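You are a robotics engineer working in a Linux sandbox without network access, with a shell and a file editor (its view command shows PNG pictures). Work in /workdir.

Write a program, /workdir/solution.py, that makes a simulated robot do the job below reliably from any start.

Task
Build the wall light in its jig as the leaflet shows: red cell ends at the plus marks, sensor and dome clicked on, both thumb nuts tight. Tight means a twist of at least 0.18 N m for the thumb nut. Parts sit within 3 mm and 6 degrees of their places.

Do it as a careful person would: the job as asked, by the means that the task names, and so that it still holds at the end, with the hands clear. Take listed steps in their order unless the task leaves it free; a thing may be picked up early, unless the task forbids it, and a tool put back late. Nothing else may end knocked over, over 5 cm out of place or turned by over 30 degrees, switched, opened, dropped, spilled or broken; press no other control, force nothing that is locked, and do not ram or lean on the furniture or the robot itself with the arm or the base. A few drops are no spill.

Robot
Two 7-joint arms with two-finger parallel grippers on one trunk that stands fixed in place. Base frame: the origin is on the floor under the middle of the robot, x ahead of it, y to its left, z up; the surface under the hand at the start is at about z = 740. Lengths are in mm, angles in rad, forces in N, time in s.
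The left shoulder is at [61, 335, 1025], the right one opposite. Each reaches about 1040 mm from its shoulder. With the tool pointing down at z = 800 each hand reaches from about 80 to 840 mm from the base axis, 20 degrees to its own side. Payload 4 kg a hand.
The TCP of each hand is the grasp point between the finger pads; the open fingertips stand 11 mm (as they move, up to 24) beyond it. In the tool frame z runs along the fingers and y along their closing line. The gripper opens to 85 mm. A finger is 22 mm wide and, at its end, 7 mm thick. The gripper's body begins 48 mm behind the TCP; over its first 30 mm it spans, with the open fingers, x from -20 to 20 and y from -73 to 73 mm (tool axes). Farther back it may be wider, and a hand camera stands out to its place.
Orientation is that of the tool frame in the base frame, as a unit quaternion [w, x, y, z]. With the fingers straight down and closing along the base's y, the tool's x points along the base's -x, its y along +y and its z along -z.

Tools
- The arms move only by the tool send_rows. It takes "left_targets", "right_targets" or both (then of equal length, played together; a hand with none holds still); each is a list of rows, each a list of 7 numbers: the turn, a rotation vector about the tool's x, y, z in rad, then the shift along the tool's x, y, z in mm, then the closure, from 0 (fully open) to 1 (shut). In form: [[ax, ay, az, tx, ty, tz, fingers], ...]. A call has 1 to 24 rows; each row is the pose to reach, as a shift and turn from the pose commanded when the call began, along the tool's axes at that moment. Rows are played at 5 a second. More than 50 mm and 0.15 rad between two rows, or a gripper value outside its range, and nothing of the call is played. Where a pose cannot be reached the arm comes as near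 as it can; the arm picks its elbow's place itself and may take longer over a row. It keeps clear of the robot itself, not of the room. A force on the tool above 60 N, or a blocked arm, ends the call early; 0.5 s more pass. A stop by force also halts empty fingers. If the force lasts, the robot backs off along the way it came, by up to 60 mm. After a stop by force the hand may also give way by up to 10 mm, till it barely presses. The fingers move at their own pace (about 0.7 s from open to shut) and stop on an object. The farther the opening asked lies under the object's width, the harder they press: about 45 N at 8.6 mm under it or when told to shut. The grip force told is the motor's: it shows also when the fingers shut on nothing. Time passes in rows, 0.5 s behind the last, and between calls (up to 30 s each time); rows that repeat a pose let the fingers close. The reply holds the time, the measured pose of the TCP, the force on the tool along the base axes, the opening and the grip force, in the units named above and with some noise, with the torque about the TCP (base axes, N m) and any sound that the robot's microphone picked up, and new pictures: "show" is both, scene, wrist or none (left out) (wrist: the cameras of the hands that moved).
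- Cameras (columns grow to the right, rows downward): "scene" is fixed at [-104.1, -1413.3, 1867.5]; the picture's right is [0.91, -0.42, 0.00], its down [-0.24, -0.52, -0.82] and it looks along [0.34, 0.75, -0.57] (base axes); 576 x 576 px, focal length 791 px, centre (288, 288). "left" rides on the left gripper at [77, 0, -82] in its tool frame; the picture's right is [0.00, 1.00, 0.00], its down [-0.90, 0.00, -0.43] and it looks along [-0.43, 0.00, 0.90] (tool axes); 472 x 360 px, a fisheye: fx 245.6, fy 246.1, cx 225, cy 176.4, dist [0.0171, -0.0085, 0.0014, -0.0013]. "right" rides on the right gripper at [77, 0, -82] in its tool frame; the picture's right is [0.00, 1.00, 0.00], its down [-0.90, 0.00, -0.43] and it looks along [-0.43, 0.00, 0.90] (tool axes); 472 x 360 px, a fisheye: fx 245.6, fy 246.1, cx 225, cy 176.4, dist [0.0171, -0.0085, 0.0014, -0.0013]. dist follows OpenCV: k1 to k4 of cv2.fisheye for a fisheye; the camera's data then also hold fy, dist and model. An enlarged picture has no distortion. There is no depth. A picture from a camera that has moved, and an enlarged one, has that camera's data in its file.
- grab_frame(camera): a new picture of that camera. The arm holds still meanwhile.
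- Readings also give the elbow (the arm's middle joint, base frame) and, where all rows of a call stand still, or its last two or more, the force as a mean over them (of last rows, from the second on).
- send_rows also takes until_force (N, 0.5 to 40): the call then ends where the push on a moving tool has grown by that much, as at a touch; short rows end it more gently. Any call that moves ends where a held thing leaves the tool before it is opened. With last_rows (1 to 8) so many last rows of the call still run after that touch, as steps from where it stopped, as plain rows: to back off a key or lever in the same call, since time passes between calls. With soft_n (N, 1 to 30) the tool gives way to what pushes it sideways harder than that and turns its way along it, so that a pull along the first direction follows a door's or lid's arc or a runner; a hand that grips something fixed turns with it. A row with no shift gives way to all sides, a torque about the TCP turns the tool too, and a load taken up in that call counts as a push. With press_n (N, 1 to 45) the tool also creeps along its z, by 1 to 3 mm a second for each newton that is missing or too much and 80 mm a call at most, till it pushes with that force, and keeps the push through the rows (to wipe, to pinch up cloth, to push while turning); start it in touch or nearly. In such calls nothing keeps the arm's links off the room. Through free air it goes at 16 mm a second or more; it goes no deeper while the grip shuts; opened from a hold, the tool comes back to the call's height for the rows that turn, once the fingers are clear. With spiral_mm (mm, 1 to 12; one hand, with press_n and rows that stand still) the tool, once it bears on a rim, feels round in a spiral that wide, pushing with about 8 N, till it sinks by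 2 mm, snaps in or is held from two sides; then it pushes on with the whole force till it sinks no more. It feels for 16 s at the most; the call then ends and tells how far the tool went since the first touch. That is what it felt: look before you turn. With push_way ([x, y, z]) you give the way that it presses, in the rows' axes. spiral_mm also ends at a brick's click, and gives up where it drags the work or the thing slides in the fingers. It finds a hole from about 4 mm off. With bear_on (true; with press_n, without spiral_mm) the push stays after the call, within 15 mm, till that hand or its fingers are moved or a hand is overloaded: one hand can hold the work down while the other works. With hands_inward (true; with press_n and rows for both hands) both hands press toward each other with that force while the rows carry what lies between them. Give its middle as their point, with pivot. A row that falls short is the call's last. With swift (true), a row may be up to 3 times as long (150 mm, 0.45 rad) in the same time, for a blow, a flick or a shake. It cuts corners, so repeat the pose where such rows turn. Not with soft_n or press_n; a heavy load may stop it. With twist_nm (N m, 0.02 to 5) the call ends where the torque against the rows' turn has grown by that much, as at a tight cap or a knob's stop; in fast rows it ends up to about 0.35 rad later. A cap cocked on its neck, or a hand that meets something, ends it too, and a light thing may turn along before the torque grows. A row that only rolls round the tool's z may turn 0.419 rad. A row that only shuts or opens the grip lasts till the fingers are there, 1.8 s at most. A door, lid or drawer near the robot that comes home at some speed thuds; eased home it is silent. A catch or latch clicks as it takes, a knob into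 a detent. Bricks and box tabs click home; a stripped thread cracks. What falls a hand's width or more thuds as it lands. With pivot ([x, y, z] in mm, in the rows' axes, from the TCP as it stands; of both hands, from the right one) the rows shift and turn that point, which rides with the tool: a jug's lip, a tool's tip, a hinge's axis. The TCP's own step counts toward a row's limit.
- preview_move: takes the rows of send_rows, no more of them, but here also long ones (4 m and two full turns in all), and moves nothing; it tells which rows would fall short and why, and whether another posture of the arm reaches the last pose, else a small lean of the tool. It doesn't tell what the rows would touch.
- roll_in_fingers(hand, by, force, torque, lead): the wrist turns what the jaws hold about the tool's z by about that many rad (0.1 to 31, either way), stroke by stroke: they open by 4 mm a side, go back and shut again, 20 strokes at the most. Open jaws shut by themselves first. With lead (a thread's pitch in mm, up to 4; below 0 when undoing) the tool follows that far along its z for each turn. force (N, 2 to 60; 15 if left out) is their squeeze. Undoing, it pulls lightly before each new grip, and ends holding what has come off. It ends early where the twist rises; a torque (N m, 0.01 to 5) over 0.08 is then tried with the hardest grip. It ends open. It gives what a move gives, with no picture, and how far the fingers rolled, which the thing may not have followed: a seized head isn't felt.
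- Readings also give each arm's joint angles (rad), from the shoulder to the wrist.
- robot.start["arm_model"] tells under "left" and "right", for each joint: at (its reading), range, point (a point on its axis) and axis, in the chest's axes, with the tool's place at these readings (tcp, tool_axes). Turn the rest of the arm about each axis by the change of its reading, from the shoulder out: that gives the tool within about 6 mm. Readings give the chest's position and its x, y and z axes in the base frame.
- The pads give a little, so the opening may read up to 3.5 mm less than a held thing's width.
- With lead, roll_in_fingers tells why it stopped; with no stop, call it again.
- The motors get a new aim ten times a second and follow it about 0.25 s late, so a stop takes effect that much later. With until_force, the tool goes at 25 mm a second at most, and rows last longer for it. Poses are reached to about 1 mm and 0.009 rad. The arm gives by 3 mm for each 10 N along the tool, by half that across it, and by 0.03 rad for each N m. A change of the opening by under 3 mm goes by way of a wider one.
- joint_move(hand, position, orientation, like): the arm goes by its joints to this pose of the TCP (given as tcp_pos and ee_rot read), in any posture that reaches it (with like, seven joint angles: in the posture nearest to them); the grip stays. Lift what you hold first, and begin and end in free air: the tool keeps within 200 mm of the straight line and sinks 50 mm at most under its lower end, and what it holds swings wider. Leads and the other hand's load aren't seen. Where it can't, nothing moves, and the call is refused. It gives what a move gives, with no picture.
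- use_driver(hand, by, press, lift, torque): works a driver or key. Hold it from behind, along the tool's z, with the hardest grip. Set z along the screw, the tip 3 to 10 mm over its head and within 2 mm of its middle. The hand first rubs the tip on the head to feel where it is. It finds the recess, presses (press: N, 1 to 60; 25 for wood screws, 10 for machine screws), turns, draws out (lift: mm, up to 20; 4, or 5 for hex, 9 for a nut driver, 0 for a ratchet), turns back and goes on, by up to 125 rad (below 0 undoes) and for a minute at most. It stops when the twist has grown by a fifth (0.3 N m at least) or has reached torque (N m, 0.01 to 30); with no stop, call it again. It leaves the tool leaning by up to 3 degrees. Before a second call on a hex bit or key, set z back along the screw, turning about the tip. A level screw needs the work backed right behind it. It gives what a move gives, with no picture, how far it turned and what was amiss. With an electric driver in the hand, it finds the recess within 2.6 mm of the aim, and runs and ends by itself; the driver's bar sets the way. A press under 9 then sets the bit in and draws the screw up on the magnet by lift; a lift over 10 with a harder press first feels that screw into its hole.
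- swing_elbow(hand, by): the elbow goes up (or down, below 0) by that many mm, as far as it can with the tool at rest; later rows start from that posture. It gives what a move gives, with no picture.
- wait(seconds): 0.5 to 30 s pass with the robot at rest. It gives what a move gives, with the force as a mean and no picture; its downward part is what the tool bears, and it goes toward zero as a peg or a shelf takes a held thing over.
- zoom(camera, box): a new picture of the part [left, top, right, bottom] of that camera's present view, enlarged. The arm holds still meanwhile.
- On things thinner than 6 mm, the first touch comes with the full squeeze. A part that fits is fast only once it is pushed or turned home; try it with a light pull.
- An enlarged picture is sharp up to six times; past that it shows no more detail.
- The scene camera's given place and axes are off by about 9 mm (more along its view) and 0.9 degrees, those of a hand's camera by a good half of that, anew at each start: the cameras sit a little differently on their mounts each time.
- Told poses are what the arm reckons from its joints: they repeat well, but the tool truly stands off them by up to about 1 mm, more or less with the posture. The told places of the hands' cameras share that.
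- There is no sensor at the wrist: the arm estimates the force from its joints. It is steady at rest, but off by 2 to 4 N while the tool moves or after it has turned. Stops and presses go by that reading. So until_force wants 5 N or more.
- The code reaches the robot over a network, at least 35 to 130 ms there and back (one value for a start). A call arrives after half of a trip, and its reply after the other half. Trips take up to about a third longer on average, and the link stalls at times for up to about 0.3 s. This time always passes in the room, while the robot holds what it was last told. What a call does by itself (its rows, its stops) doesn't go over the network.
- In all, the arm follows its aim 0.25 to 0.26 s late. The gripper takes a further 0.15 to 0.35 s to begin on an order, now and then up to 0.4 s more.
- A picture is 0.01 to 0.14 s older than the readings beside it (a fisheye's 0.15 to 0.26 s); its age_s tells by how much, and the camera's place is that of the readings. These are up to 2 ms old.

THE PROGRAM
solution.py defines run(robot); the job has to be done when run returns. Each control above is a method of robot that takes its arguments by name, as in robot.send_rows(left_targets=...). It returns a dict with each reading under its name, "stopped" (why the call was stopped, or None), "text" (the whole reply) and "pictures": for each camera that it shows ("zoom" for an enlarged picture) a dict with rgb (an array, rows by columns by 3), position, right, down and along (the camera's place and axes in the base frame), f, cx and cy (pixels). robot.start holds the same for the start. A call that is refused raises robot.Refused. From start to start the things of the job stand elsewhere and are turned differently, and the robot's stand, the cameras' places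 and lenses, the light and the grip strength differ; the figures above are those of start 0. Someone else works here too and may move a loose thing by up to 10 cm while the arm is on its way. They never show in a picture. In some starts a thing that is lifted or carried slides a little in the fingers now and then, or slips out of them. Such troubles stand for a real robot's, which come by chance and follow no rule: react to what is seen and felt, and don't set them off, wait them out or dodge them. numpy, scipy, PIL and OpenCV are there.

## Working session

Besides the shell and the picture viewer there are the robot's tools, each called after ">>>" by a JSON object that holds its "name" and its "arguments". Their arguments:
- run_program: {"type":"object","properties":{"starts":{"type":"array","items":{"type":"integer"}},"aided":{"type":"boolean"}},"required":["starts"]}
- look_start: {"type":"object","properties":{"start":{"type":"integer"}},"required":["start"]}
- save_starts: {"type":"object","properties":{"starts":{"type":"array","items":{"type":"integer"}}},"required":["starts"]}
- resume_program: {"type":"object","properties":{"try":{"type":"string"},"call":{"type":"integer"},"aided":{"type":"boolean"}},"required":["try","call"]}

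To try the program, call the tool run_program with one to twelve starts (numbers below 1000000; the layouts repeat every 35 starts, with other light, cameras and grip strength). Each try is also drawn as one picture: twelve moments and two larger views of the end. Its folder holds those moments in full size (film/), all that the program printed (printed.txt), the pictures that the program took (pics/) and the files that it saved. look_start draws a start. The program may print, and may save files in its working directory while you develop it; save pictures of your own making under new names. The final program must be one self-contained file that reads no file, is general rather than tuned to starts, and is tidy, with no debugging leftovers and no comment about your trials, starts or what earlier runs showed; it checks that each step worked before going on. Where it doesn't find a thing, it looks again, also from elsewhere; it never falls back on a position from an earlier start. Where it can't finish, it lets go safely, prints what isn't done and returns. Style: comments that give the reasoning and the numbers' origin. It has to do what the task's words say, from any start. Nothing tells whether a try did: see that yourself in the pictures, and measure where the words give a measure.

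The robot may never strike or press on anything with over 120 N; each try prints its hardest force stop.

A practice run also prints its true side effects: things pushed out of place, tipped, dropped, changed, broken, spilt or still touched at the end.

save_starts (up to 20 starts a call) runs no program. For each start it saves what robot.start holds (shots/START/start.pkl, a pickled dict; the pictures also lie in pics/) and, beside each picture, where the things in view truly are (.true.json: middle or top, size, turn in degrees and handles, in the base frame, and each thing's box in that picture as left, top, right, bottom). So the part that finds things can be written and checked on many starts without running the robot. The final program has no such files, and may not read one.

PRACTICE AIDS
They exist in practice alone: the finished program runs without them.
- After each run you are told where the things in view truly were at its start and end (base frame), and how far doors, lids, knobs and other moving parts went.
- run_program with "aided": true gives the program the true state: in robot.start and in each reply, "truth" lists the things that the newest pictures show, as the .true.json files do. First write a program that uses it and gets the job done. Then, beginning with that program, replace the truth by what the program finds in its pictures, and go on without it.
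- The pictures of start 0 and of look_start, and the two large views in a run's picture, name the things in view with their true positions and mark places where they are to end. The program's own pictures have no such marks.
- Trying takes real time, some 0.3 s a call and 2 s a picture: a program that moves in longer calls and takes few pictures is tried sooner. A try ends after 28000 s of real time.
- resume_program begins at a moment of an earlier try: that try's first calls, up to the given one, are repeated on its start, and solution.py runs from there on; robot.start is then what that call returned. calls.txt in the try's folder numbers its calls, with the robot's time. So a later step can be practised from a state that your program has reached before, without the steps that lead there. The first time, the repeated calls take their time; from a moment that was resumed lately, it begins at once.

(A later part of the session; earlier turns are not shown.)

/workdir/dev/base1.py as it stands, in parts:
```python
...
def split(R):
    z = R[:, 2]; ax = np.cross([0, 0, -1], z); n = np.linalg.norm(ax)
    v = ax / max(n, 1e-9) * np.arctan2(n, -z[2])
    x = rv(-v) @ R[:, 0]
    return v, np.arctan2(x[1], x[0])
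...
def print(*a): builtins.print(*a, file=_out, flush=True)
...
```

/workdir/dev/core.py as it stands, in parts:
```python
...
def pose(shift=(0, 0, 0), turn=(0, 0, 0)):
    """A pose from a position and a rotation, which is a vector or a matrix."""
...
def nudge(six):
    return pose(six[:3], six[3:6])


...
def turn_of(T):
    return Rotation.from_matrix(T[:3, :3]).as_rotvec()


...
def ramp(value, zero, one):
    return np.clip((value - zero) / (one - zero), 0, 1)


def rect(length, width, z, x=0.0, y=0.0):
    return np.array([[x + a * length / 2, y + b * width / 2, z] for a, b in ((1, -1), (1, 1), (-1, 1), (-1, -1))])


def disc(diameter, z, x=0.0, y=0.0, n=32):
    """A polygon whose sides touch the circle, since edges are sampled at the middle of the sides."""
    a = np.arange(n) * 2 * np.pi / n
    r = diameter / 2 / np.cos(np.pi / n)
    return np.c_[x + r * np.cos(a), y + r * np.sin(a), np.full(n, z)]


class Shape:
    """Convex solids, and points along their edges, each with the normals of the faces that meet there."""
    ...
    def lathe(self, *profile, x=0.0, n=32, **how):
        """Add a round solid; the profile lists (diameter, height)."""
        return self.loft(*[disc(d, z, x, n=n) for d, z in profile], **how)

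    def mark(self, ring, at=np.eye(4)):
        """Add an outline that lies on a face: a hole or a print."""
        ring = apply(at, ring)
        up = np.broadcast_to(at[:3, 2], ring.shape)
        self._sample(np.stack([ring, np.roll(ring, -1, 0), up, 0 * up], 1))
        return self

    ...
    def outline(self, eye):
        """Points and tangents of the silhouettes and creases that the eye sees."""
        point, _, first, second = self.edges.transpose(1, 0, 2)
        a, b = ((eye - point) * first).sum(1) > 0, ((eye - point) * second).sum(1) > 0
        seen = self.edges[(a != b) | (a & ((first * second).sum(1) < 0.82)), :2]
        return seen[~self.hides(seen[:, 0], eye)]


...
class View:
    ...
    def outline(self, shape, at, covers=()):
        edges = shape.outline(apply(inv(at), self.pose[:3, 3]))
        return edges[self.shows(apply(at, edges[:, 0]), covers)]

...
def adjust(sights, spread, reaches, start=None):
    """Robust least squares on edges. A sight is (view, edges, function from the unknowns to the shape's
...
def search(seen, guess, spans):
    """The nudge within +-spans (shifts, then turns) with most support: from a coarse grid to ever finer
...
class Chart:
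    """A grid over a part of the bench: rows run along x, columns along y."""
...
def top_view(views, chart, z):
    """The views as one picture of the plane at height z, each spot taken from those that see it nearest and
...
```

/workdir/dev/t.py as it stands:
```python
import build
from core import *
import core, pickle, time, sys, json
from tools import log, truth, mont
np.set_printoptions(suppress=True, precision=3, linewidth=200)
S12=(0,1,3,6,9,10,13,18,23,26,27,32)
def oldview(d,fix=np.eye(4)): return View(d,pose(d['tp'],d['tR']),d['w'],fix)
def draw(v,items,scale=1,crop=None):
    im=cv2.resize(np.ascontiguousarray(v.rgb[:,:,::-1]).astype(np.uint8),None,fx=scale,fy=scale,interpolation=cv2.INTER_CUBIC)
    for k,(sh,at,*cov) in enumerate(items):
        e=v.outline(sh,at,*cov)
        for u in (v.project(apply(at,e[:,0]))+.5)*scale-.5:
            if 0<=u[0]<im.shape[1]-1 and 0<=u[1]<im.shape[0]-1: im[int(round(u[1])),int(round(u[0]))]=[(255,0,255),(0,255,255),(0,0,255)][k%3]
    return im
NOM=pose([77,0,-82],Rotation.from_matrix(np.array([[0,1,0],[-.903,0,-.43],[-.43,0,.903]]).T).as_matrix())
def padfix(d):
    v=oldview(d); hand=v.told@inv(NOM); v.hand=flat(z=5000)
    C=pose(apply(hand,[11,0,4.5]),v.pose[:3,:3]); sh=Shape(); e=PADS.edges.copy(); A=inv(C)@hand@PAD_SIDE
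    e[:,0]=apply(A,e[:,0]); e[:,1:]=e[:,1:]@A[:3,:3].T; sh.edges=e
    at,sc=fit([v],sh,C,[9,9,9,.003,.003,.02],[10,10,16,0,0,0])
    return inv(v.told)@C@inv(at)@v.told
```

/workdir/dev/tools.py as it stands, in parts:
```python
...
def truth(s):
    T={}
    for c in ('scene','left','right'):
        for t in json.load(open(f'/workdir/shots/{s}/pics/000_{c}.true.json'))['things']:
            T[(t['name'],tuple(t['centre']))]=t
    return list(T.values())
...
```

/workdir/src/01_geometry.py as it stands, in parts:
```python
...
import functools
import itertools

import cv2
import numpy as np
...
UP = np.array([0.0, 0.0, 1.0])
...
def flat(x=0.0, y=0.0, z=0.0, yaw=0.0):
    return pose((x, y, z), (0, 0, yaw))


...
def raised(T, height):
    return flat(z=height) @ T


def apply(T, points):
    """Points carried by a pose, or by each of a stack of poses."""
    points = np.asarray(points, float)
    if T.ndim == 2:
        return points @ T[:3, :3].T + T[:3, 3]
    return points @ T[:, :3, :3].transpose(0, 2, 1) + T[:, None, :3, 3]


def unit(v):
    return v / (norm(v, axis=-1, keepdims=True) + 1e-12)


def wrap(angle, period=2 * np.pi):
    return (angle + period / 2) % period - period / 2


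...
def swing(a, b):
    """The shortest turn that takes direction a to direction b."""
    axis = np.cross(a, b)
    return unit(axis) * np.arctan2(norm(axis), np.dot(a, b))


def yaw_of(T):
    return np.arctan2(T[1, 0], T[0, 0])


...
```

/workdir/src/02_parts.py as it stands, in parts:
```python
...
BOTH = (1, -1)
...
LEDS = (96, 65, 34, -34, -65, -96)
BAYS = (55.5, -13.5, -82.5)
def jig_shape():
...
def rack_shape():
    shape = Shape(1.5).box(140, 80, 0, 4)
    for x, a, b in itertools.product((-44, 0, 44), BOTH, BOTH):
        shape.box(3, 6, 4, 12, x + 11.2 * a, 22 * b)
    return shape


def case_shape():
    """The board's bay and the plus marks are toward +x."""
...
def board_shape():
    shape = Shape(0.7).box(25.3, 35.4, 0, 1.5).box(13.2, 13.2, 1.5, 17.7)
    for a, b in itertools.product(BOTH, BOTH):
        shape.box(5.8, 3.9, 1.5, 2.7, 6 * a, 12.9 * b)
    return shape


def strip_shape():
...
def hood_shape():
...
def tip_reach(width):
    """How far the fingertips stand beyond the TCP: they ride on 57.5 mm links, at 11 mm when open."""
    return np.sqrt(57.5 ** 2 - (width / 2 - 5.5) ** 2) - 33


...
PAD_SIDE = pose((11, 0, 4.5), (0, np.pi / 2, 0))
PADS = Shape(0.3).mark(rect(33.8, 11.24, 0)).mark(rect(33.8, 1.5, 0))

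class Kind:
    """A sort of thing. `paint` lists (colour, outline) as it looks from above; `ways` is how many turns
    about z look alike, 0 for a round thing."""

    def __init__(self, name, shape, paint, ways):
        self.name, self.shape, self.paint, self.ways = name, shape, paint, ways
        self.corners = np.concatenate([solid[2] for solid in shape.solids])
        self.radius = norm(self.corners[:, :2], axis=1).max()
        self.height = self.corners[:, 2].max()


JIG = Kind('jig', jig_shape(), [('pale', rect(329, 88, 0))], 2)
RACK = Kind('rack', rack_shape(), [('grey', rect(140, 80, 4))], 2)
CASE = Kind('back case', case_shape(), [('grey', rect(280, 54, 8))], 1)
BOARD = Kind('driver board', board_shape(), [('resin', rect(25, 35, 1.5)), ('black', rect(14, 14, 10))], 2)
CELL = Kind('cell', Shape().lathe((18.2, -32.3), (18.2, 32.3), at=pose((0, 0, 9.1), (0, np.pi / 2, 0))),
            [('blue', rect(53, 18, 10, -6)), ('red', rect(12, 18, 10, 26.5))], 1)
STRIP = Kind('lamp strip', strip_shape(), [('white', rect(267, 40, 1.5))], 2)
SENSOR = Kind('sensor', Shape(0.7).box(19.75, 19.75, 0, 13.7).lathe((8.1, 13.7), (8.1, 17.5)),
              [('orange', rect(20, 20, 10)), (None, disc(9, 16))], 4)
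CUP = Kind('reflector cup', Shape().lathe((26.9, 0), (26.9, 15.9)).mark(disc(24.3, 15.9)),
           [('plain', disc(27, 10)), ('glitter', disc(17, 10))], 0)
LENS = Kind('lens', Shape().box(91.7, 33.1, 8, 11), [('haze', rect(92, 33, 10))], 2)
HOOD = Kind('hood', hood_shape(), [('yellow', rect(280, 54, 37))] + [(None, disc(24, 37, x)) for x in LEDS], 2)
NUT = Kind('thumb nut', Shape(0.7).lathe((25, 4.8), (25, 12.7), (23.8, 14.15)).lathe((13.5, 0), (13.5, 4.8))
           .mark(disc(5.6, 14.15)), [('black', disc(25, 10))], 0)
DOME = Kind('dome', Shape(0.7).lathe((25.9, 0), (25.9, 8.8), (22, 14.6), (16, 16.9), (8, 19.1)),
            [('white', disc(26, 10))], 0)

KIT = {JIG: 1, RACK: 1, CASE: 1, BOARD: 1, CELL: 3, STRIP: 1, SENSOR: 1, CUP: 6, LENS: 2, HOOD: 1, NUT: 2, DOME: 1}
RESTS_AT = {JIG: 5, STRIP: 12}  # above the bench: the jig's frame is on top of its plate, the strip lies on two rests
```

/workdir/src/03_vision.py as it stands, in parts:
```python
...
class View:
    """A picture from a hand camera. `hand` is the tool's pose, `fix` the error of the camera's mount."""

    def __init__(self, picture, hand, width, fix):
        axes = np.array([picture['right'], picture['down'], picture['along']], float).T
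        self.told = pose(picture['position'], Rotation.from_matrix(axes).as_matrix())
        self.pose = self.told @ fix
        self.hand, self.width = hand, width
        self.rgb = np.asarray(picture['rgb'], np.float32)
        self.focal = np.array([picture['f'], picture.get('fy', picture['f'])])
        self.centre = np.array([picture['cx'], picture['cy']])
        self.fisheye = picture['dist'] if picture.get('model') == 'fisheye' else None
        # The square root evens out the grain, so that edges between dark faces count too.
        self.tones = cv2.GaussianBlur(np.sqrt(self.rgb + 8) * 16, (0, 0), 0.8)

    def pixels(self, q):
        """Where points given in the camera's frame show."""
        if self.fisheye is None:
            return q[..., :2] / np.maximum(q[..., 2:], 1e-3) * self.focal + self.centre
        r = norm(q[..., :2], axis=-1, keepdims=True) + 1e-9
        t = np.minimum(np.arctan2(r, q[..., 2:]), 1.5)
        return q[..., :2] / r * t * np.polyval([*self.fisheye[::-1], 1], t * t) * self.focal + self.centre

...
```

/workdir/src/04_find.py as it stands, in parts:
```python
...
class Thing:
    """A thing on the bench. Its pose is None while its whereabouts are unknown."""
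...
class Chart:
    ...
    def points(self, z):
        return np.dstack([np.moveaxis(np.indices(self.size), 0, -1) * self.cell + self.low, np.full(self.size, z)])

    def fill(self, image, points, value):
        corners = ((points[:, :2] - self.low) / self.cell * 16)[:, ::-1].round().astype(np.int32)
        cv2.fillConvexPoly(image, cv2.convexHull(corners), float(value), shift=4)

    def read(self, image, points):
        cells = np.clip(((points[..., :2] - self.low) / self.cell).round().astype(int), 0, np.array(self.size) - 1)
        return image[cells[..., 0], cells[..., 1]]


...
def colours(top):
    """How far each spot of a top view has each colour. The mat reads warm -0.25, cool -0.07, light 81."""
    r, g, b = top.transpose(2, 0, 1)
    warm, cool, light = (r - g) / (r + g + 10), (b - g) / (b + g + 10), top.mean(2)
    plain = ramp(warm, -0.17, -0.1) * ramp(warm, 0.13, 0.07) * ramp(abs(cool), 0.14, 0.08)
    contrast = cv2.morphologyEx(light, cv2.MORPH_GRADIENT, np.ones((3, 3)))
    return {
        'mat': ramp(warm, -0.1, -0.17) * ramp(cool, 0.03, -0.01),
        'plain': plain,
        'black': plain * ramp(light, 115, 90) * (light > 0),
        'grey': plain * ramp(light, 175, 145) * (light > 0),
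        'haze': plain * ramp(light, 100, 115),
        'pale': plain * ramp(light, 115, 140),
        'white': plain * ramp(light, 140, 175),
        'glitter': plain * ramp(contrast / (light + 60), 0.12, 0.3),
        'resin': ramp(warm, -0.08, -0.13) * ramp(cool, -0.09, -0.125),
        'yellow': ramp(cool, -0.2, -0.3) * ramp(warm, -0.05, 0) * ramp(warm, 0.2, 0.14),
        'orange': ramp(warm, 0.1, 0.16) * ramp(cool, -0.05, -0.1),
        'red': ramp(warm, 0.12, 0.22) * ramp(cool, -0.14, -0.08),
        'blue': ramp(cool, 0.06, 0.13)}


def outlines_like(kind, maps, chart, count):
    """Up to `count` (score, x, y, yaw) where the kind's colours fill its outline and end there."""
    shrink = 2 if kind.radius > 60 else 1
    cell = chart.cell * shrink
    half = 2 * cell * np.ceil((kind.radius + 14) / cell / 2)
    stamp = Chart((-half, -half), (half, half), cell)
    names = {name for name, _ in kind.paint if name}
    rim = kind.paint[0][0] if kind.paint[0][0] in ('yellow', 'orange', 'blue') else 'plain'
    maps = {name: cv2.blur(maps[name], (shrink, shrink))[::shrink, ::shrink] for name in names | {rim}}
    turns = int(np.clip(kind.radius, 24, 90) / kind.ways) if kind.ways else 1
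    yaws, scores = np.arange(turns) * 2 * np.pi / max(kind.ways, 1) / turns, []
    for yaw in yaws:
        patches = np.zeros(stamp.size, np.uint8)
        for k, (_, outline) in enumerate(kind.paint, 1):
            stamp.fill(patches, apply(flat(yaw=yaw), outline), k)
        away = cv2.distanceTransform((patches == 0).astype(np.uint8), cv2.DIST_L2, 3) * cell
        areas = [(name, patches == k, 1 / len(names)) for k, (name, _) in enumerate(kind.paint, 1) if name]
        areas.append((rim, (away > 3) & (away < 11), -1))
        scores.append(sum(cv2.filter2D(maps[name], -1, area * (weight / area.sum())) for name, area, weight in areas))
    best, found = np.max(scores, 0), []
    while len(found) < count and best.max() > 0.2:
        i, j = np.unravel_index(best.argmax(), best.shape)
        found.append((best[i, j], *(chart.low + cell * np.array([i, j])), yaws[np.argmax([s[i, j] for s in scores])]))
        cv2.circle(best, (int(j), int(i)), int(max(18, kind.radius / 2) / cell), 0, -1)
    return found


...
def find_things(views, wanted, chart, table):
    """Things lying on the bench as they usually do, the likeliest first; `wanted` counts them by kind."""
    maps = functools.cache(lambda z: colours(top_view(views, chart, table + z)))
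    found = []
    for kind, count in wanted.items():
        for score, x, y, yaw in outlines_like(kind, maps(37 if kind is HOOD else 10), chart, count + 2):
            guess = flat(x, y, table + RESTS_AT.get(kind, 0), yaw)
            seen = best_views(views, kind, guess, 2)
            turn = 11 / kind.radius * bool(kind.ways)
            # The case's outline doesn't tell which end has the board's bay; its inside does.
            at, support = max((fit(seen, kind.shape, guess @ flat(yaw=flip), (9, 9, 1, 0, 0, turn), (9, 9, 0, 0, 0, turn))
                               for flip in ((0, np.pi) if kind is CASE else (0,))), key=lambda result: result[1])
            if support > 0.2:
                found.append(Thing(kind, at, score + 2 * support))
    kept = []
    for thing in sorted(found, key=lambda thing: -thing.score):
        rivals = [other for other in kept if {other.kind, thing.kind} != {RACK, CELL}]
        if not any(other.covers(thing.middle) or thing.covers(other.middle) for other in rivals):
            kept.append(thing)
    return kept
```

```bash
cd /workdir/dev; cat > t6.py <<'E'
from t4 import *
ims=[]
for s,pts in ((0,[(426,72),(622,-358)]),(1,[(440,262),(590,-336)]),(32,[(454,160),(566,-110),(568,-172)])):
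    L=log(f'008_start{s}'); fix={'left':padfix(L[8]),'right':padfix(L[9])}
    V=[oldview(d,fix[d['side']]) for d in L[:8]]
    for p in pts:
        ch=Chart(np.array(p)-32,np.array(p)+32,2); top=top_view(V,ch,750); r,g,b=top[16,4:28:2].T
        print(s,p,'\n warm',((r-g)/(r+g+10)).round(2),'\n cool',((b-g)/(b+g+10)).round(2),'\n L',((r+g+b)/3).round())
E
python t6.py
```

```text
0 (426, 72) 
 warm [-0.18 -0.18 -0.15 -0.07  0.01  0.01  0.   -0.13 -0.08 -0.14 -0.17 -0.19] 
 cool [-0.06 -0.06 -0.07 -0.04  0.02  0.01  0.   -0.06 -0.06 -0.07 -0.06 -0.06] 
 L [103.  98.  95.  94.  94.  97.  89.  28.  78.  69.  86.  91.]
0 (622, -358) 
 warm [-0.2  -0.21 -0.06  0.02  0.02  0.03  0.03  0.02  0.02 -0.09 -0.2  -0.21] 
 cool [-0.05 -0.06 -0.03 -0.01 -0.01 -0.01 -0.01 -0.02 -0.04 -0.07 -0.06 -0.06] 
 L [ 82.  81. 113. 183. 187. 192. 175. 155. 124.  65.  66.  72.]
1 (440, 262) 
 warm [-0.18 -0.12 -0.1  -0.05  0.01  0.02  0.01 -0.03 -0.08 -0.11 -0.18 -0.21] 
 cool [-0.08 -0.08 -0.08 -0.05  0.01  0.02  0.01 -0.03 -0.07 -0.09 -0.09 -0.07] 
 L [101.  99.  92.  97.  95.  95.  90.  72.  64.  64.  83.  89.]
1 (590, -336) 
 warm [-0.21 -0.21 -0.08  0.01  0.01  0.01  0.01  0.01 -0.   -0.13 -0.19 -0.2 ] 
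 cool [-0.06 -0.06 -0.04 -0.02 -0.01 -0.01 -0.01 -0.02 -0.02 -0.05 -0.06 -0.06] 
 L [ 78.  73.  98. 178. 189. 196. 179. 158. 130.  71.  70.  77.]
32 (454, 160) 
 warm [-0.2  -0.2  -0.17 -0.13 -0.1   0.01  0.02  0.02 -0.05 -0.11 -0.12 -0.19] 
 cool [-0.06 -0.06 -0.09 -0.11 -0.08  0.    0.02  0.02 -0.04 -0.09 -0.1  -0.1 ] 
 L [92. 88. 85. 84. 80. 85. 86. 79. 58. 51. 54. 68.]
32 (566, -110) 
 warm [-0.19 -0.18 -0.17  0.    0.    0.    0.    0.    0.    0.    0.    0.  ] 
 cool [-0.06 -0.06 -0.06  0.01  0.01  0.01  0.01  0.01  0.    0.01  0.    0.01] 
 L [ 76.  72.  64. 213. 211. 164. 212. 208. 201. 197. 192. 186.]
32 (568, -172) 
 warm [-0.19 -0.18 -0.14  0.01  0.01  0.01  0.01  0.01  0.   -0.09 -0.18 -0.19] 
 cool [-0.06 -0.06 -0.06 -0.02 -0.02 -0.02 -0.02 -0.02 -0.04 -0.05 -0.07 -0.06] 
 L [ 82.  80.  74. 183. 186. 192. 169. 149. 120.  71.  65.  72.]
```

```bash
cd /workdir/dev; python - <<'E'
s=open('/workdir/src/02_parts.py').read()
a=s.index('class Kind:'); b=s.index('KIT =')
s=s[:a]+'''class Kind:
    """A sort of thing. `paint` lists (colour, outline) as it looks from above; `ways` is how many turns about
    z look alike, 0 for a round thing; `crisp` is the support that its edges get where they truly are."""

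    def __init__(self, name, shape, paint, ways, crisp):
        self.name, self.shape, self.paint, self.ways, self.crisp = name, shape, paint, ways, crisp
        self.corners = np.concatenate([solid[2] for solid in shape.solids])
        self.radius = norm(self.corners[:, :2], axis=1).max()
        self.height = self.corners[:, 2].max()


JIG = Kind('jig', jig_shape(), [('pale', rect(329, 88, 0))], 2, 0.35)
RACK = Kind('rack', rack_shape(), [('grey', rect(134, 80, 0))], 2, 0.3)
CASE = Kind('back case', case_shape(), [('grey', rect(280, 54, 0))], 1, 0.25)
BOARD = Kind('driver board', board_shape(), [('resin', rect(25, 35, 0)), ('grey', rect(14, 14, 0))], 2, 0.28)
CELL = Kind('cell', Shape().lathe((18.2, -32.3), (18.2, 32.3), at=pose((0, 0, 9.1), (0, np.pi / 2, 0))),
            [('blue', rect(53, 18, 0, -6)), ('red', rect(12, 18, 0, 26.5))], 1, 0.55)
STRIP = Kind('lamp strip', strip_shape(), [('white', rect(267, 40, 0))], 2, 0.35)
SENSOR = Kind('sensor', Shape(0.7).box(19.75, 19.75, 0, 13.7).lathe((8.1, 13.7), (8.1, 17.5)),
              [('orange', rect(20, 20, 0)), (None, disc(9, 0))], 4, 0.45)
CUP = Kind('reflector cup', Shape().lathe((26.9, 0), (26.9, 15.9)).mark(disc(24.3, 15.9)),
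           [('plain', disc(27, 0)), ('glitter', disc(15, 0))], 0, 0.52)
LENS = Kind('lens', Shape().box(91.7, 33.1, 8, 11), [('haze', rect(92, 33, 0))], 2, 0.6)
HOOD = Kind('hood', hood_shape(), [('yellow', rect(280, 54, 0))] + [(None, disc(24, 0, x)) for x in LEDS], 2, 0.45)
NUT = Kind('thumb nut', Shape(0.7).lathe((25, 4.8), (25, 12.7), (23.8, 14.15)).lathe((13.5, 0), (13.5, 4.8))
           .mark(disc(5.6, 14.15)), [('black', disc(25, 0))], 0, 0.53)
DOME = Kind('dome', Shape(0.7).lathe((25.9, 0), (25.9, 8.8), (22, 14.6), (16, 16.9), (8, 19.1)),
            [('pale', disc(24, 0))], 0, 0.58)

'''+s[b:]
s=s.replace("box(140, 80, 0, 4)","box(134, 80, 0, 4)")
open('/workdir/src/02_parts.py','w').write(s)
s=open('/workdir/src/04_find.py').read()
s=s.replace("ramp(warm, -0.08, -0.13) * ramp(cool, -0.09, -0.125)","ramp(warm, -0.05, -0.1) * ramp(cool - mat_cool, -0.005, -0.03)")
s=s.replace("""    return {
        'mat': ramp(warm, -0.1, -0.17) * ramp(cool, 0.03, -0.01),
""","""    mat = ramp(warm, -0.1, -0.16) * ramp(cool, 0.03, -0.01)
    mat_cool = cv2.blur(mat * cool, (31, 31)) / (cv2.blur(mat, (31, 31)) + 1e-3)
    return {
        'mat': mat,
""").replace("ramp(warm, -0.17, -0.1) *","ramp(warm, -0.14, -0.07) *").replace("ramp(light, 115, 140)","ramp(light, 110, 135)")
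s=s.replace("""if support > 0.2:
                found.append(Thing(kind, at, score + 2 * support))""","""if score + support / kind.crisp > 1:
                found.append(Thing(kind, at, score + support / kind.crisp))""").replace("count + 2)","count + 3)")
open('/workdir/src/04_find.py','w').write(s)
E
python t4.py
```

```text
0 jig 1.8 rack 1.9 case 1.8 boar 1.5 cell 1.7 stri 2.1 sens 2.1 cup 1.7 lens 1.9/1.4 hood 2.1 nut 1.8/1.4 dome 2.1
1 jig 2.1 rack 2.0 case 1.7 boar 1.6 cell 1.8 stri 1.9 sens 2.0 cup 1.7/1.4 lens 2.0/1.4 hood 2.1 nut 2.0/1.2 dome 2.1
3 jig 2.0 rack 1.7 case 1.8 boar 1.3!!1,8 cell 1.9 stri 1.5 sens 1.9 cup 1.4/1.4 lens 2.1 hood 1.7/1.1 nut 1.9/1.1 dome 1.7
6 jig 1.9 rack 1.7 case 1.9 boar 1.6 cell 1.7 stri 2.1 sens 1.8 cup 1.5/1.3 lens 1.7/1.3 hood 2.0 nut 1.6/1.0 dome 2.0
9 jig 2.0 rack 1.9 case 1.6 boar 2.1 cell 1.7 stri 1.7 sens 2.2 cup 1.6/1.3 lens 1.9 hood 2.0 nut 1.9/1.1 dome 1.9
10 jig 2.0 rack 2.1 case 1.7 boar 1.6 cell 1.9 stri 1.9 sens 2.1 cup 1.8 lens 2.0/1.4!!3,6 hood 2.1 nut 2.0/1.6 dome 1.6
13 jig 1.9 rack 1.6 case 1.8 boar 2.0 cell 2.0 stri 1.7 sens 1.9 cup 1.7/1.4 lens 1.8/1.2 hood 1.7 nut 1.8/1.1 dome 1.9
18 jig 2.1 rack 2.0 case 1.6 boar 0.0!!0,999 cell 2.0 stri 2.0 sens 2.1/1.0 cup 1.3!!6,6 lens 1.9 hood 1.9/1.0 nut 1.9/1.6 dome 1.7
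23 jig 2.1 rack 1.9 case 1.9 boar 1.2!!1,868 cell 1.9 stri 2.1 sens 2.2 cup 1.6/1.3 lens 1.8/1.3 hood 2.3 nut 2.0 dome 1.8
26 jig 2.0 rack 1.7 case 1.9 boar 1.9 cell 1.9 stri 2.0 sens 1.8 cup 1.6/1.4 lens 2.1 hood 1.9 nut 1.8/1.0 dome 1.8
27 jig 2.2 rack 1.8 case 2.0 boar 2.3 cell 2.0 stri 2.1 sens 2.1 cup 1.8/1.4 lens 2.0!!2,6 hood 2.2 nut 2.0/1.1 dome 2.0
32 jig 2.1 rack 1.8 case 1.8 boar 1.7 cell 1.7 stri 2.1 sens 1.8/1.1 cup 1.5/1.3 lens 2.1/1.3 hood 2.3 nut 1.7/1.0 dome 2.0
7.860032081604004
```

```bash
cd /workdir/dev; python - <<'E'
s=open('/workdir/src/04_find.py').read()
s=s.replace("""        areas = [(name, patches == k, 1 / len(names)) for k, (name, _) in enumerate(kind.paint, 1) if name]
        areas.append((rim, (away > 3) & (away < 11), -1))
        scores.append(sum(cv2.filter2D(maps[name], -1, area * (weight / area.sum())) for name, area, weight in areas))
""","""        areas = [(rim, (away > 3) & (away < 11))] + [(name, patches == k) for k, (name, _) in enumerate(kind.paint, 1) if name]
        spill, *filled = [cv2.filter2D(maps[name], -1, area / area.sum()).clip(0) for name, area in areas]
        scores.append(np.prod(filled, 0) ** (1 / len(filled)) * (1 - spill))
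""")
s=s.rstrip()+'''


def mount_from_pads(view):
    """The error of a camera's mount as far as a close-up of the shut pads tells it: all but the tilt."""
    pads = view.hand @ PAD_SIDE
    seen = [(view, PADS.edges[:, :2])]
    frame = inv(view.told) @ pads
    return frame @ inv(nudge(search(seen, pads, np.array([14.0, 10, 14, 0, 0, 0])))) @ inv(frame)


def calibrate(close_up, views, jig, fix):
    """The whole error of a camera's mount and the jig's pose: the pads fix the camera to the hand, and its
    tilt follows from the jig, which is level and in the same place in every view."""
    def sight(view, edges, at):
        return view, edges, lambda x: inv(view.told @ fix @ nudge(x)) @ at(x)
    sights = [sight(close_up, PADS.edges[:, :2], lambda x: close_up.hand @ PAD_SIDE)] * 3
    for view in views:
        edges = view.outline(JIG.shape, jig)
        if len(edges) > 150:
            sights.append(sight(view, edges, lambda x: jig @ nudge(x[6:])))
    x = adjust(sights, [4, 4, 4, 0.015, 0.015, 0.015, 5, 5, 2, 0, 0, 0.02], (8, 6, 4, 3, 2, 2))
    return fix @ nudge(x), jig @ nudge(x[6:])


'''
open('/workdir/src/04_find.py','w').write(s)
E
cat > t7.py <<'E'
from t4 import *
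def mk(d,fix,mode):
    v=oldview(d,fix)
    if mode=='cam': v.hand=v.told@inv(NOM)
    else: v.told=pose(d['tp'],(v.told@inv(NOM))[:3,:3])@NOM; v.pose=v.told@fix
    return v
R=pickle.load(open('../tmp/found.pkl','rb'))
for s in S12:
  L=log(f'008_start{s}'); jig=[p for n,p,_ in R[s] if n=='jig'][0]; st=[t for t in truth(s) if t['name']=='lamp strip'][0]['centre']; out=[]
  for mode in ('cam','tcp'):
    for side,i in (('left',8),('right',9)):
        c=mk(L[i],np.eye(4),mode); f=mount_from_pads(c); V=[mk(d,f,mode) for d in L[:8]+L[10:12] if d['side']==side]
        f2,j=calibrate(c,V,jig,f); V=[mk(d,f2,mode) for d in L[:8]+L[10:12] if d['side']==side]; V=[v for v in V if len(v.outline(JIG.shape,j))>600]
        e=np.array([fit([v],JIG.shape,j,(3,3,0,0,0,.02))[0][:2,3]-j[:2,3] for v in V])
        out.append(f"{(j[:3,3]-[st[0]-183,st[1]-100,745]).round(1)} {(turn_of(f2)*1000).round().astype(int)} {np.sqrt((e**2).mean()):.2f}")
  print(s,' | '.join(out))
E
python t7.py
```

```text
0 [ 0.6  0.3 -0.2] [ 0 13 -3] 0.28 | [ 2.   0.1 -0.7] [-4  4 -1] 0.43 | [ 0.7 -0.1 -0.8] [-1 13 -2] 0.33 | [ 1.1 -0.2  0.7] [-5  4 -1] 0.47
1 [ 0.4 -0.2  1.5] [ 6  5 -6] 0.44 | [ 0.4 -0.9  0. ] [-4  5  9] 0.28 | [0.9 0.  0.4] [ 5  4 -6] 0.44 | [ 1.3 -1.4  1.3] [-4  6  8] 0.30
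3 [ 0.4 -0.1  1.1] [-3 -6 -3] 0.22 | [ 1.  -0.6  0.4] [-14   0   6] 0.19 | [1.1 0.1 0.2] [-5 -6 -4] 0.23 | [ 1.2 -1.3  1.5] [-14   0   5] 0.20
6 [ 0.7 -0.5 -3.7] [ 9  0 -3] 0.75 | [ 0.9  1.  -0.1] [-4  3 -9] 0.24 | [ 1.3 -0.7 -0.7] [ 1 -1 -2] 0.56 | [ 0.7 -0.   0.8] [-3  3 -9] 0.19
9 [-0.7 13.4 -0.1] [ 2  3 -2] 0.35 | [ 0.3 12.4 -0.5] [-10  -4   2] 0.21 | [-0.9 12.9 -0.7] [ 2  2 -2] 0.35 | [-0.1 12.6  0.7] [-11  -5   3] 0.23
10 [ 0.3  0.2 -0.2] [-1  3  2] 0.31 | [1.8 2.  0.5] [-15  -2   0] 0.40 | [ 0.4  0.  -0.5] [-3  4  3] 0.30 | [1.2 1.1 1.6] [-16  -2  -2] 0.47
13 [-0.2  0.7  0.7] [ 6 -3 -2] 0.75 | [0.6 0.8 1. ] [-4 -2  6] 0.22 | [ 0.4  0.8 -0.6] [ 5 -3 -2] 0.82 | [ 1.2 -0.2  2.2] [-4 -1  5] 0.30
18 [2.1 0.9 0.9] [-7  8  5] 0.36 | [ 2.6 -0.  -1.4] [-2 -4 11] 0.25 | [2.  0.7 0.1] [-7  8  5] 0.24 | [1.3 0.  0.2] [-3 -4 11] 0.27
23 [-0.4  0.4 -0.4] [11  2 -2] 0.47 | [1.2 0.  0.1] [2 3 6] 0.21 | [-0.   0.2 -0.7] [10  1 -1] 0.46 | [ 1.5 -0.6  1.1] [1 2 6] 0.15
26 [ 1.8 -1.1  1.2] [ 8  5 -8] 0.19 | [ 0.7 -1.9  0.6] [ 5  8 -6] 0.24 | [ 1.6 -0.4  0.7] [ 7  5 -8] 0.19 | [ 1.5 -1.3  2.2] [ 2  8 -7] 0.28
27 [ 0.7 -0.6  0.6] [-1  3 -1] 0.31 | [ 0.2 -1.2  0.2] [0 8 1] 0.26 | [ 1.  -0.3 -0.2] [-2  3 -2] 0.39 | [ 1.  -0.7  1.1] [-1  8 -1] 0.25
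32 [ 0.6 -0.3  1. ] [ 1 -4 12] 0.37 | [ 0.9  0.3 -1.5] [2 4 4] 0.24 | [ 1.2 -0.1 -0.1] [ 0 -3 11] 0.35 | [ 1.3 -0.7  0.3] [0 4 4] 0.25
```

```bash
cd /workdir/src; python - <<'E'
s=open('03_vision.py').read()
a=s.index('    """A picture from a hand camera.'); b=s.index("        self.rgb = ")
s=s[:a]+'''    """A picture from a hand camera, with the tool's pose and opening and the camera's pose on the tool."""

    def __init__(self, picture, hand, width, mount):
        self.hand, self.width, self.pose = hand, width, hand @ mount
'''+s[b:]
open('03_vision.py','w').write(s)
s=open('04_find.py').read()
a=s.index('def mount_from_pads')
s=s[:a]+'''def mount_from_pads(view):
    """The camera's pose on the tool as far as a close-up of the shut pads tells it: all but its tilt."""
    pads = view.hand @ PAD_SIDE
    pads = pads @ nudge(search([(view, PADS.edges[:, :2])], pads, np.array([14.0, 10, 14, 0, 0, 0])))
    return PAD_SIDE @ inv(pads) @ view.pose


def calibrate(close_up, views, jig, mount):
    """The camera's pose on the tool, and the jig's pose: the pads fix the camera to the hand, and its tilt
    follows from the jig, which is level and in the same place in every view."""
    def sight(view, edges, at):
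        return view, edges, lambda x: inv(view.hand @ mount @ nudge(x)) @ at(x)
    sights = [sight(close_up, PADS.edges[:, :2], lambda x: close_up.hand @ PAD_SIDE)] * 3
    for view in views:
        edges = view.outline(JIG.shape, jig)
        if len(edges) > 150:
            sights.append(sight(view, edges, lambda x: jig @ nudge(x[6:])))
    x = adjust(sights, [4, 4, 4, 0.015, 0.015, 0.015, 5, 5, 2, 0, 0, 0.02], (8, 6, 5, 4, 3, 3, 2, 2))
    return mount @ nudge(x), jig @ nudge(x[6:])


'''
open('04_find.py','w').write(s)
s=open('02_parts.py').read().rstrip()+'''


class Grip(typing.NamedTuple):
    """How a part is held: the fingers close along its y."""
    width: float
    middle: float  # height of the faces that the pads press on
    tips: float  # height of the fingertips, which must clear both the bench and the part's seat
    entry: float  # how far above its seat the part first meets what guides it
    slide: float = 0  # how far off its middle it may be held
    roll: float = 0  # how far the hand may lean across the closing line to reach it


GRIPS = {CASE: Grip(54, 6, 1.5, 11, 30, 0.3), BOARD: Grip(13.2, 11, 5, 21), CELL: Grip(18.2, 9.1, 3, 14, 5, 0.3),
         STRIP: Grip(39.6, 0.8, -6, 37, 30, 0.3), SENSOR: Grip(19.8, 9, 4.5, 3.5), CUP: Grip(26.9, 9, 2, 5),
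         LENS: Grip(33.1, 9.5, 2.5, 8, 15, 0.3), HOOD: Grip(53.9, 27, 16, 17, 30, 0.3),
         NUT: Grip(25, 9, 3, 14), DOME: Grip(25.9, 5, 1.2, 4)}


'''
open('02_parts.py','w').write(s)
s=open('01_geometry.py').read().replace("import itertools\n","import itertools\nimport typing\n")
open('01_geometry.py','w').write(s)
E
cat > 05_arm.py <<'E'
# -------------------------------------------------------------------------------------------- arms

class Failed(Exception):
    """A step didn't work out; the message says what was seen or felt."""


DOWN = pose(turn=(np.pi, 0, 0))  # fingers down, the camera toward +x
UPPER_ARM, FOREARM, HAND = 420.8, 314.4, 309.5  # between the joints of robot.start["arm_model"]


def hand_pose(position, yaw, lean=(0, 0, 0)):
    return pose(position, lean) @ flat(yaw=yaw) @ DOWN


def lean_and_yaw(hand):
    lean = swing(-UP, hand[:3, 2])
    return lean, yaw_of(pose(turn=-lean) @ hand)


class Arm:
    """One arm with its gripper and camera. Moves count from the measured pose, so errors don't add up."""

    def __init__(self, robot, side):
        self.robot, self.side = robot, side
        self.sign = 1 if side == 'left' else -1
        self.shoulder = np.add(robot.start['chest position'], robot.start['arm_model'][side]['point'][1])
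        self.note(robot.start)
        self.asked = min(self.width, 85)
        picture = robot.start['pictures'].get(side) or robot.grab_frame(camera=side)['pictures'][side]
        axes = Rotation.from_matrix(np.array([picture['right'], picture['down'], picture['along']]).T)
        self.mount = inv(self.pose) @ pose(picture['position'], axes.as_matrix())
        self.first_view = self.view(picture)

    def note(self, reply):
        def read(name):
            return np.array(reply[f'{self.side}_{name}'], float)
        self.pose = pose(read('tcp_pos'), Rotation.from_quat(np.roll(read('ee_rot'), -1)).as_matrix())
        self.width, self.force = float(read('width')), read('contact_force')
        self.joints, self.elbow = read('joint angles'), read('elbow')
        return reply

    def view(self, picture):
        return View(picture, self.pose, self.width, self.mount)

    def frame(self):
        return self.view(self.robot.grab_frame(camera=self.side)['pictures'][self.side])

    def zoom(self, points, margin):
        """A close-up that holds the points with so many mm round them, as far as the camera sees them."""
        seen = apply(inv(self.pose @ self.mount), points)
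        uv = np.clip(self.first_view.pixels(seen), 0, self.first_view.rgb.shape[1::-1])
        size = np.array(self.first_view.rgb.shape[1::-1])
        half = np.ptp(uv, axis=0).max() / 2 + margin * self.first_view.focal[0] / norm(seen.mean(0))
        half = int(np.clip(half, size[0] / 12, 140))  # past six times it shows no more
        middle = np.clip((uv.min(0) + uv.max(0)) / 2, half, size - half).astype(int)
        box = [*(middle - half).tolist(), *(middle + half).tolist()]
        return self.view(self.robot.zoom(camera=self.side, box=box)['pictures']['zoom'])

    def bearing(self, hand):
        """The direction from the shoulder to the wrist. The last joint is at zero when the yaw equals it."""
        wrist = apply(hand, (0, 0, -HAND)) - self.shoulder
        return np.arctan2(wrist[1], wrist[0])

    def strain(self, hand):
        """How awkward a pose is with the elbow up: 0 if easy, a few near the arm's limits, else infinite."""
        wrist = apply(hand, (0, 0, -HAND)) - self.shoulder
        span = norm(wrist)
        twist = abs(wrap(lean_and_yaw(hand)[1] - self.bearing(hand)))
        if not 260 < span < UPPER_ARM + FOREARM - 7 or twist > 2.95:
            return np.inf
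        bend = norm(swing(wrist - self.highest_elbow(wrist), hand[:3, 2]))
        if not 0.25 < bend < 1.98:  # a straight wrist is singular
            return np.inf
        return 3 * ramp(span, 700, 728) + 2 * ramp(twist, 2.3, 2.95) + 2 * ramp(bend, 1.8, 1.98) + 2 * ramp(bend, 0.45, 0.25)

    @staticmethod
    def highest_elbow(wrist):
        along = unit(wrist)
        out = (UPPER_ARM ** 2 - FOREARM ** 2 + wrist @ wrist) / (2 * norm(wrist))
        return out * along + np.sqrt(max(UPPER_ARM ** 2 - out ** 2, 0)) * unit(UP - along[2] * along)

    def rows(self, poses):
        steps = [inv(self.pose) @ at for at in poses]
        return [[*turn_of(step).tolist(), *step[:3, 3].tolist(), float(1 - self.asked / 85)] for step in steps]

    def play(self, poses, **how):
        for k in range(0, len(poses), 24):
            reply = self.note(self.robot.send_rows(**{f'{self.side}_targets': self.rows(poses[k:k + 24])}, **how))
            if reply['stopped']:
                break
        return reply

    def line(self, start, goal, step, turn):
        """Poses from start to goal. The yaw goes the way round that the last joint's range allows."""
        (lean, yaw), (new_lean, new_yaw) = lean_and_yaw(start), lean_and_yaw(goal)
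        change = wrap(new_yaw - yaw)
        if abs(change) > 0.2 or norm(goal[:3, 3] - start[:3, 3]) > 100:
            wound = self.bearing(start) - self.sign * self.joints[6]
            change = self.bearing(goal) + wrap(new_yaw - self.bearing(goal)) - wound - wrap(yaw - wound)
        shift = goal[:3, 3] - start[:3, 3]
        count = int(max(norm(shift) / step, (abs(change) + norm(new_lean - lean)) / turn)) + 1
        return [hand_pose(start[:3, 3] + u * shift, yaw + u * change, lean + u * (new_lean - lean))
                for u in np.arange(1, count + 1) / count]

    def move(self, goal, step=25.0, rest=0, **how):
        """Go straight to a pose; rows at rest let the arm settle before a picture."""
        return self.play(self.line(self.pose, goal, step, 0.1) + [goal] * rest, **how)

    def route(self, goal, height):
        """Up to a height of the TCP, across, and down to the goal. Swift rows cut corners unless repeated."""
        corners = [raised(at, max(height - at[2, 3], 0)) for at in (self.pose, goal)]
        poses = []
        for start, end, step in ((self.pose, corners[0], 30), (*corners, 60), (corners[1], goal, 30)):
            if not np.allclose(start, end):
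                poses += self.line(start, end, step, 0.3) + [end]
        return poses + [goal]

    def travel(self, goal, height):
        reply = self.play(self.route(goal, height), swift=True)
        if reply['stopped']:
            raise Failed(f"the {self.side} arm was stopped: {reply['stopped']}")
        self.lift_elbow()
        if norm(self.pose[:3, 3] - goal[:3, 3]) > 6 or norm(turn_of(inv(goal) @ self.pose)) > 0.05:
            self.move(goal, rest=1)
            if norm(self.pose[:3, 3] - goal[:3, 3]) > 12 or norm(turn_of(inv(goal) @ self.pose)) > 0.1:
                raise Failed(f'the {self.side} arm fell short of its goal')

    def lift_elbow(self):
        """Turning the hand swings the elbow aside, toward the wall or the other arm: bring it back up."""
        top = self.shoulder + self.highest_elbow(apply(self.pose, (0, 0, -HAND)) - self.shoulder)
        if norm(top - self.elbow) > 190:
            self.note(self.robot.swing_elbow(hand=self.side, by=float(top[2] - self.elbow[2] - 3)))

    def set_opening(self, width):
        self.asked = float(np.clip(width, 0, 85))
        return self.play([self.pose])


E
cat > 06_plan.py <<'E'
# ---------------------------------------------------------------------------------- choosing a grip

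HOVER = 55  # a part is looked at from so far above the gripping pose


@functools.lru_cache(None)
def hand_points(width):
    """Points on the fingers, and on the underside of the body, the camera and the box across from it."""
    inner, tip = width / 2, tip_reach(width)
    sections = [(0, 11, 7), (4, 11, 7), (8, 11, 13), (14, 11, 13), (22, 11, 13), (30, 11, 14), (37, 19.5, 22), (45, 19.5, 31)]
    fingers = [(x, side * (inner + y), tip - back) for back, half, thick in sections for side in BOTH
               for x in np.linspace(-half, half, 7) for y in np.linspace(0, thick, 4)]
    body = [(x, y, -48) for x in np.linspace(-20, 20, 5) for y in np.linspace(-1, 1, 13) * max(62, inner + 31)]
    body += [(side * x, y, -64) for side in BOTH for x in range(35, 105, 11) for y in range(-24, 25, 12)]
    return np.array(fingers), np.array(body, float)


class Relief:
    """The heights of things round a spot, to tell how near a hand comes to them. `room` tells for points
    how far they are from the leaflet and the walls."""

    def __init__(self, things, spot, table, room):
        self.chart, self.table, self.room = Chart(spot[:2] - 200, spot[:2] + 200, 1), table, room
        heights = np.zeros(self.chart.size, np.float32)
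        solids = [apply(thing.pose, solid[2]) for thing in things for solid in thing.kind.shape.solids]
        for corners in sorted(solids, key=lambda corners: corners[:, 2].max()):
            self.chart.fill(heights, corners, corners[:, 2].max())
        self.heights = {margin: cv2.dilate(heights, cv2.getStructuringElement(cv2.MORPH_ELLIPSE, (2 * margin + 1,) * 2))
                        for margin in (0, 2, 6)}

    def crowding(self, hand, width):
        """0 with room to spare, a few when it gets tight, 30 or more where the hand would hit something."""
        fingers, body = (apply(hand, points) for points in hand_points(round(width)))

        def hits(points, margin):
            return (points[:, 2] < self.chart.read(self.heights[margin], points)).any()
        lowered = body - 5 * UP
        return (30 * hits(fingers, 0) + 3 * hits(fingers, 2) + hits(fingers, 6)
                + 40 * (hits(lowered, 6) or lowered[:, 2].min() < self.table)
                + 40 * ramp(self.room(np.r_[fingers, body]).min(), 8, -25) ** 2)


def alike(kind, at):
    """The poses in which a thing looks the same."""
    count = kind.ways or 24
    return [at @ flat(yaw=2 * np.pi * k / count) for k in range(count)]


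def grip_pose(kind, slide=0.0, pitch=0.0, roll=0.0, yaw=0.0):
    """The tool's pose in the part's frame. Leaning lowers a corner of a fingertip, so the hand rises by as much."""
    grip = GRIPS[kind]
    at = hand_pose((slide, 0, grip.middle), yaw, (roll, pitch, 0))
    drop = 10 * abs(at[2, 0]) + (grip.width / 2 + 8) * abs(at[2, 1]) * (kind is not STRIP)
    beyond = (grip.middle - grip.tips - drop) / -at[2, 2]
    return at @ flat(z=beyond - tip_reach(grip.width))


@functools.lru_cache(None)
def grip_choices(kind):
    """(cost, the tool's pose in the part's frame), the plainest first."""
    grip = GRIPS[kind]
    choices = itertools.product({0, grip.slide, -grip.slide}, np.linspace(-0.6, 0.6, 13),
                                set(np.linspace(-1, 1, 9) * grip.roll), (0, np.pi) if kind.ways == 1 else (0,))
    return sorted([(2 * bool(slide) + 8 * abs(pitch) + 12 * pitch ** 2 + 30 * abs(roll), grip_pose(kind, slide, pitch, roll, yaw))
                   for slide, pitch, roll, yaw in choices], key=lambda choice: choice[0])


class Plan(typing.NamedTuple):
    cost: float
    arm: Arm
    hand: np.ndarray  # the tool's pose at the grip
    opening: float
    held: np.ndarray  # the part's pose in the tool's frame


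def turning(arm, start, goal):
    """A small cost for turning the hand, which takes time."""
    first, last = (arm.bearing(at) + wrap(lean_and_yaw(at)[1] - arm.bearing(at)) for at in (start, goal))
    return 0.3 * abs(last - first)


def plan_setting(arm, kind, held, start, seat, relief):
    """(cost, the tool's pose) to set down a part held this way."""
    grip = GRIPS[kind]
    options = []
    for at in alike(kind, seat):
        hand = at @ inv(held)
        cost = arm.strain(raised(hand, grip.entry + 20))
        if cost < np.inf:
            cost += relief.crowding(hand, grip.width + 5) + turning(arm, start, hand)
        options.append((cost, hand))
    return min(options, key=lambda option: option[0])


def plan_grip(arms, thing, around, seat, at_seat, upright=False):
    """The easiest way to take a thing such that the same hand can set it on the seat, or None."""
    kind, best = thing.kind, None
    width = GRIPS[kind].width
    for plainness, grip in grip_choices(kind):
        if best and plainness > best.cost or upright and plainness > 0.1:
            break
        for arm in arms:
            options = []
            for at in alike(kind, thing.pose):
                hand = at @ grip
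                strain = max(arm.strain(hand), arm.strain(raised(hand, HOVER)))
                if strain < np.inf:
                    options += [(strain + turning(arm, arm.pose, hand) + around.crowding(hand, width + spare) + 8 / spare,
                                 hand, width + spare) for spare in (18, 10, 6)]
            if options:
                cost, hand, opening = min(options, key=lambda option: option[0])
                cost += plainness + plan_setting(arm, kind, inv(grip), hand, seat, at_seat)[0]
                if cost < (best.cost if best else np.inf):
                    best = Plan(cost, arm, hand, opening, inv(grip))
    return best


E
cd ../dev; cat > t8.py <<'E'
from t import *
NAMES={'back case':CASE,'light hood':HOOD,'lamp strip':STRIP,'lithium cell':CELL,'driver board':BOARD,'reflector cup':CUP,'triple lens':LENS,'sensor block':SENSOR,'sensor dome':DOME}
class Rb: pass
for s in range(35):
    r=Rb(); r.start=pickle.load(open(f'../shots/{s}/start.pkl','rb')); arms=[Arm(r,'left'),Arm(r,'right')]
    T=[Thing(NAMES[t['name']],flat(*t['centre'][:2],740+RESTS_AT.get(NAMES[t['name']],0),np.radians(t['yaw']))) for t in truth(s) if t['name'] in NAMES]
    st=[t for t in T if t.kind is STRIP]
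    if not st: print(s,'no strip'); continue
    J=flat(*(st[0].pose[:2,3]-[183,100]),745,-np.pi/2); jx,jy=J[:2,3]
    room=lambda P: np.minimum(np.maximum(jx+260-P[:,0],abs(P[:,1]-jy)-215),np.minimum(jx+460-P[:,0],jy+630-P[:,1]))
    seats={CASE:[flat()],HOOD:[flat(z=10)],STRIP:[flat(z=24)],CELL:[flat(x,0,2.9) for x in BAYS],BOARD:[flat(104.75,0,2.9)],SENSOR:[flat(z=25.5)],LENS:[flat(x,0,33.5) for x in (65,-65)],CUP:[flat(x,0,25.5) for x in (96,)],DOME:[flat(z=47)]}
    rs=Relief([Thing(CASE,J)],J[:3,3],740,room); r0=Relief([Thing(JIG,J)],J[:3,3],740,room); out=[]; t0=time.time()
    for t in T:
        if t.kind is CUP and s%6: continue
        ar=Relief([o for o in T if o is not t],t.middle,740,room)
        ps=[plan_grip(arms,t,ar,J@S,r0 if t.kind is CASE else rs) for S in seats[t.kind]]; ps=[p for p in ps if p]
        if not ps: out.append(f'{t.kind.name} NONE'); continue
        p=min(ps,key=lambda p:p.cost); g=inv(p.held); l=np.degrees(lean_and_yaw(g)[0])
        if p.cost>7.5 or abs(l[0])>1: out.append(f'{t.kind.name.split()[-1]} {p.arm.side[0]} c{p.cost:.0f} r{l[0]:.0f} p{l[1]:.0f}')
    print(s,int(jx),int(jy),' | '.join(out))
print(time.time()-t0)
E
python t8.py
```

```text
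0 532 -60 lens r c13 r-17 p-0
1 532 140 lens r c12 r-9 p23
2 532 90 lens r c5 r-9 p-0
3 582 140 strip l c3 r4 p-0 | board l c9 r-0 p-17
4 582 -10 strip l c7 r4 p-6 | lens r c5 r-4 p-0
5 529 55 
6 532 40 
7 532 -10 lens r c10 r-9 p17
8 582 40 strip l c5 r4 p-0 | lens r c8 r-9 p-11
9 534 27 board l c9 r-0 p-6
10 532 -60 cell l c9 r9 p-6 | board l c8 r-0 p-11
11 532 -10 
12 582 90 strip l c4 r4 p-0 | lens r c6 r-9 p-0
13 582 90 strip l c4 r4 p-0 | driver board NONE | lens l c8 r-0 p-23
14 532 40 
15 582 90 strip l c4 r4 p-0
16 532 40 
17 532 90 
18 632 -60 case l c15 r-13 p-23 | strip l c12 r13 p-11 | board l c9 r-0 p-17
19 582 90 strip l c4 r4 p-0 | board l c11 r-0 p-17 | lens r c8 r-9 p-11
20 532 40 lens r c10 r-4 p-23
21 532 90 board l c9 r-0 p-17 | lens r c17 r17 p-6
22 532 40 
23 532 140 lens r c10 r-13 p-11
24 532 -60 
25 532 -10 
26 582 140 strip l c3 r4 p-0 | driver board NONE | lens l c9 r9 p-17
27 532 40 lens r c8 r-9 p-11
28 582 -10 strip l c6 r9 p-6
29 582 90 case l c4 r4 p-0 | strip l c5 r4 p-0 | lens r c9 r-13 p-6
30 532 40 
31 587 76 strip l c5 r4 p-0 | cell l c9 r-0 p-17 | lens r c5 r-9 p-0 | sensor l c20 r-0 p-23
32 532 40 sensor l c8 r-0 p-23
33 532 40 cell l c36 r-0 p-0
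34 582 40 strip l c5 r4 p-0 | driver board NONE
0.31113266944885254
```

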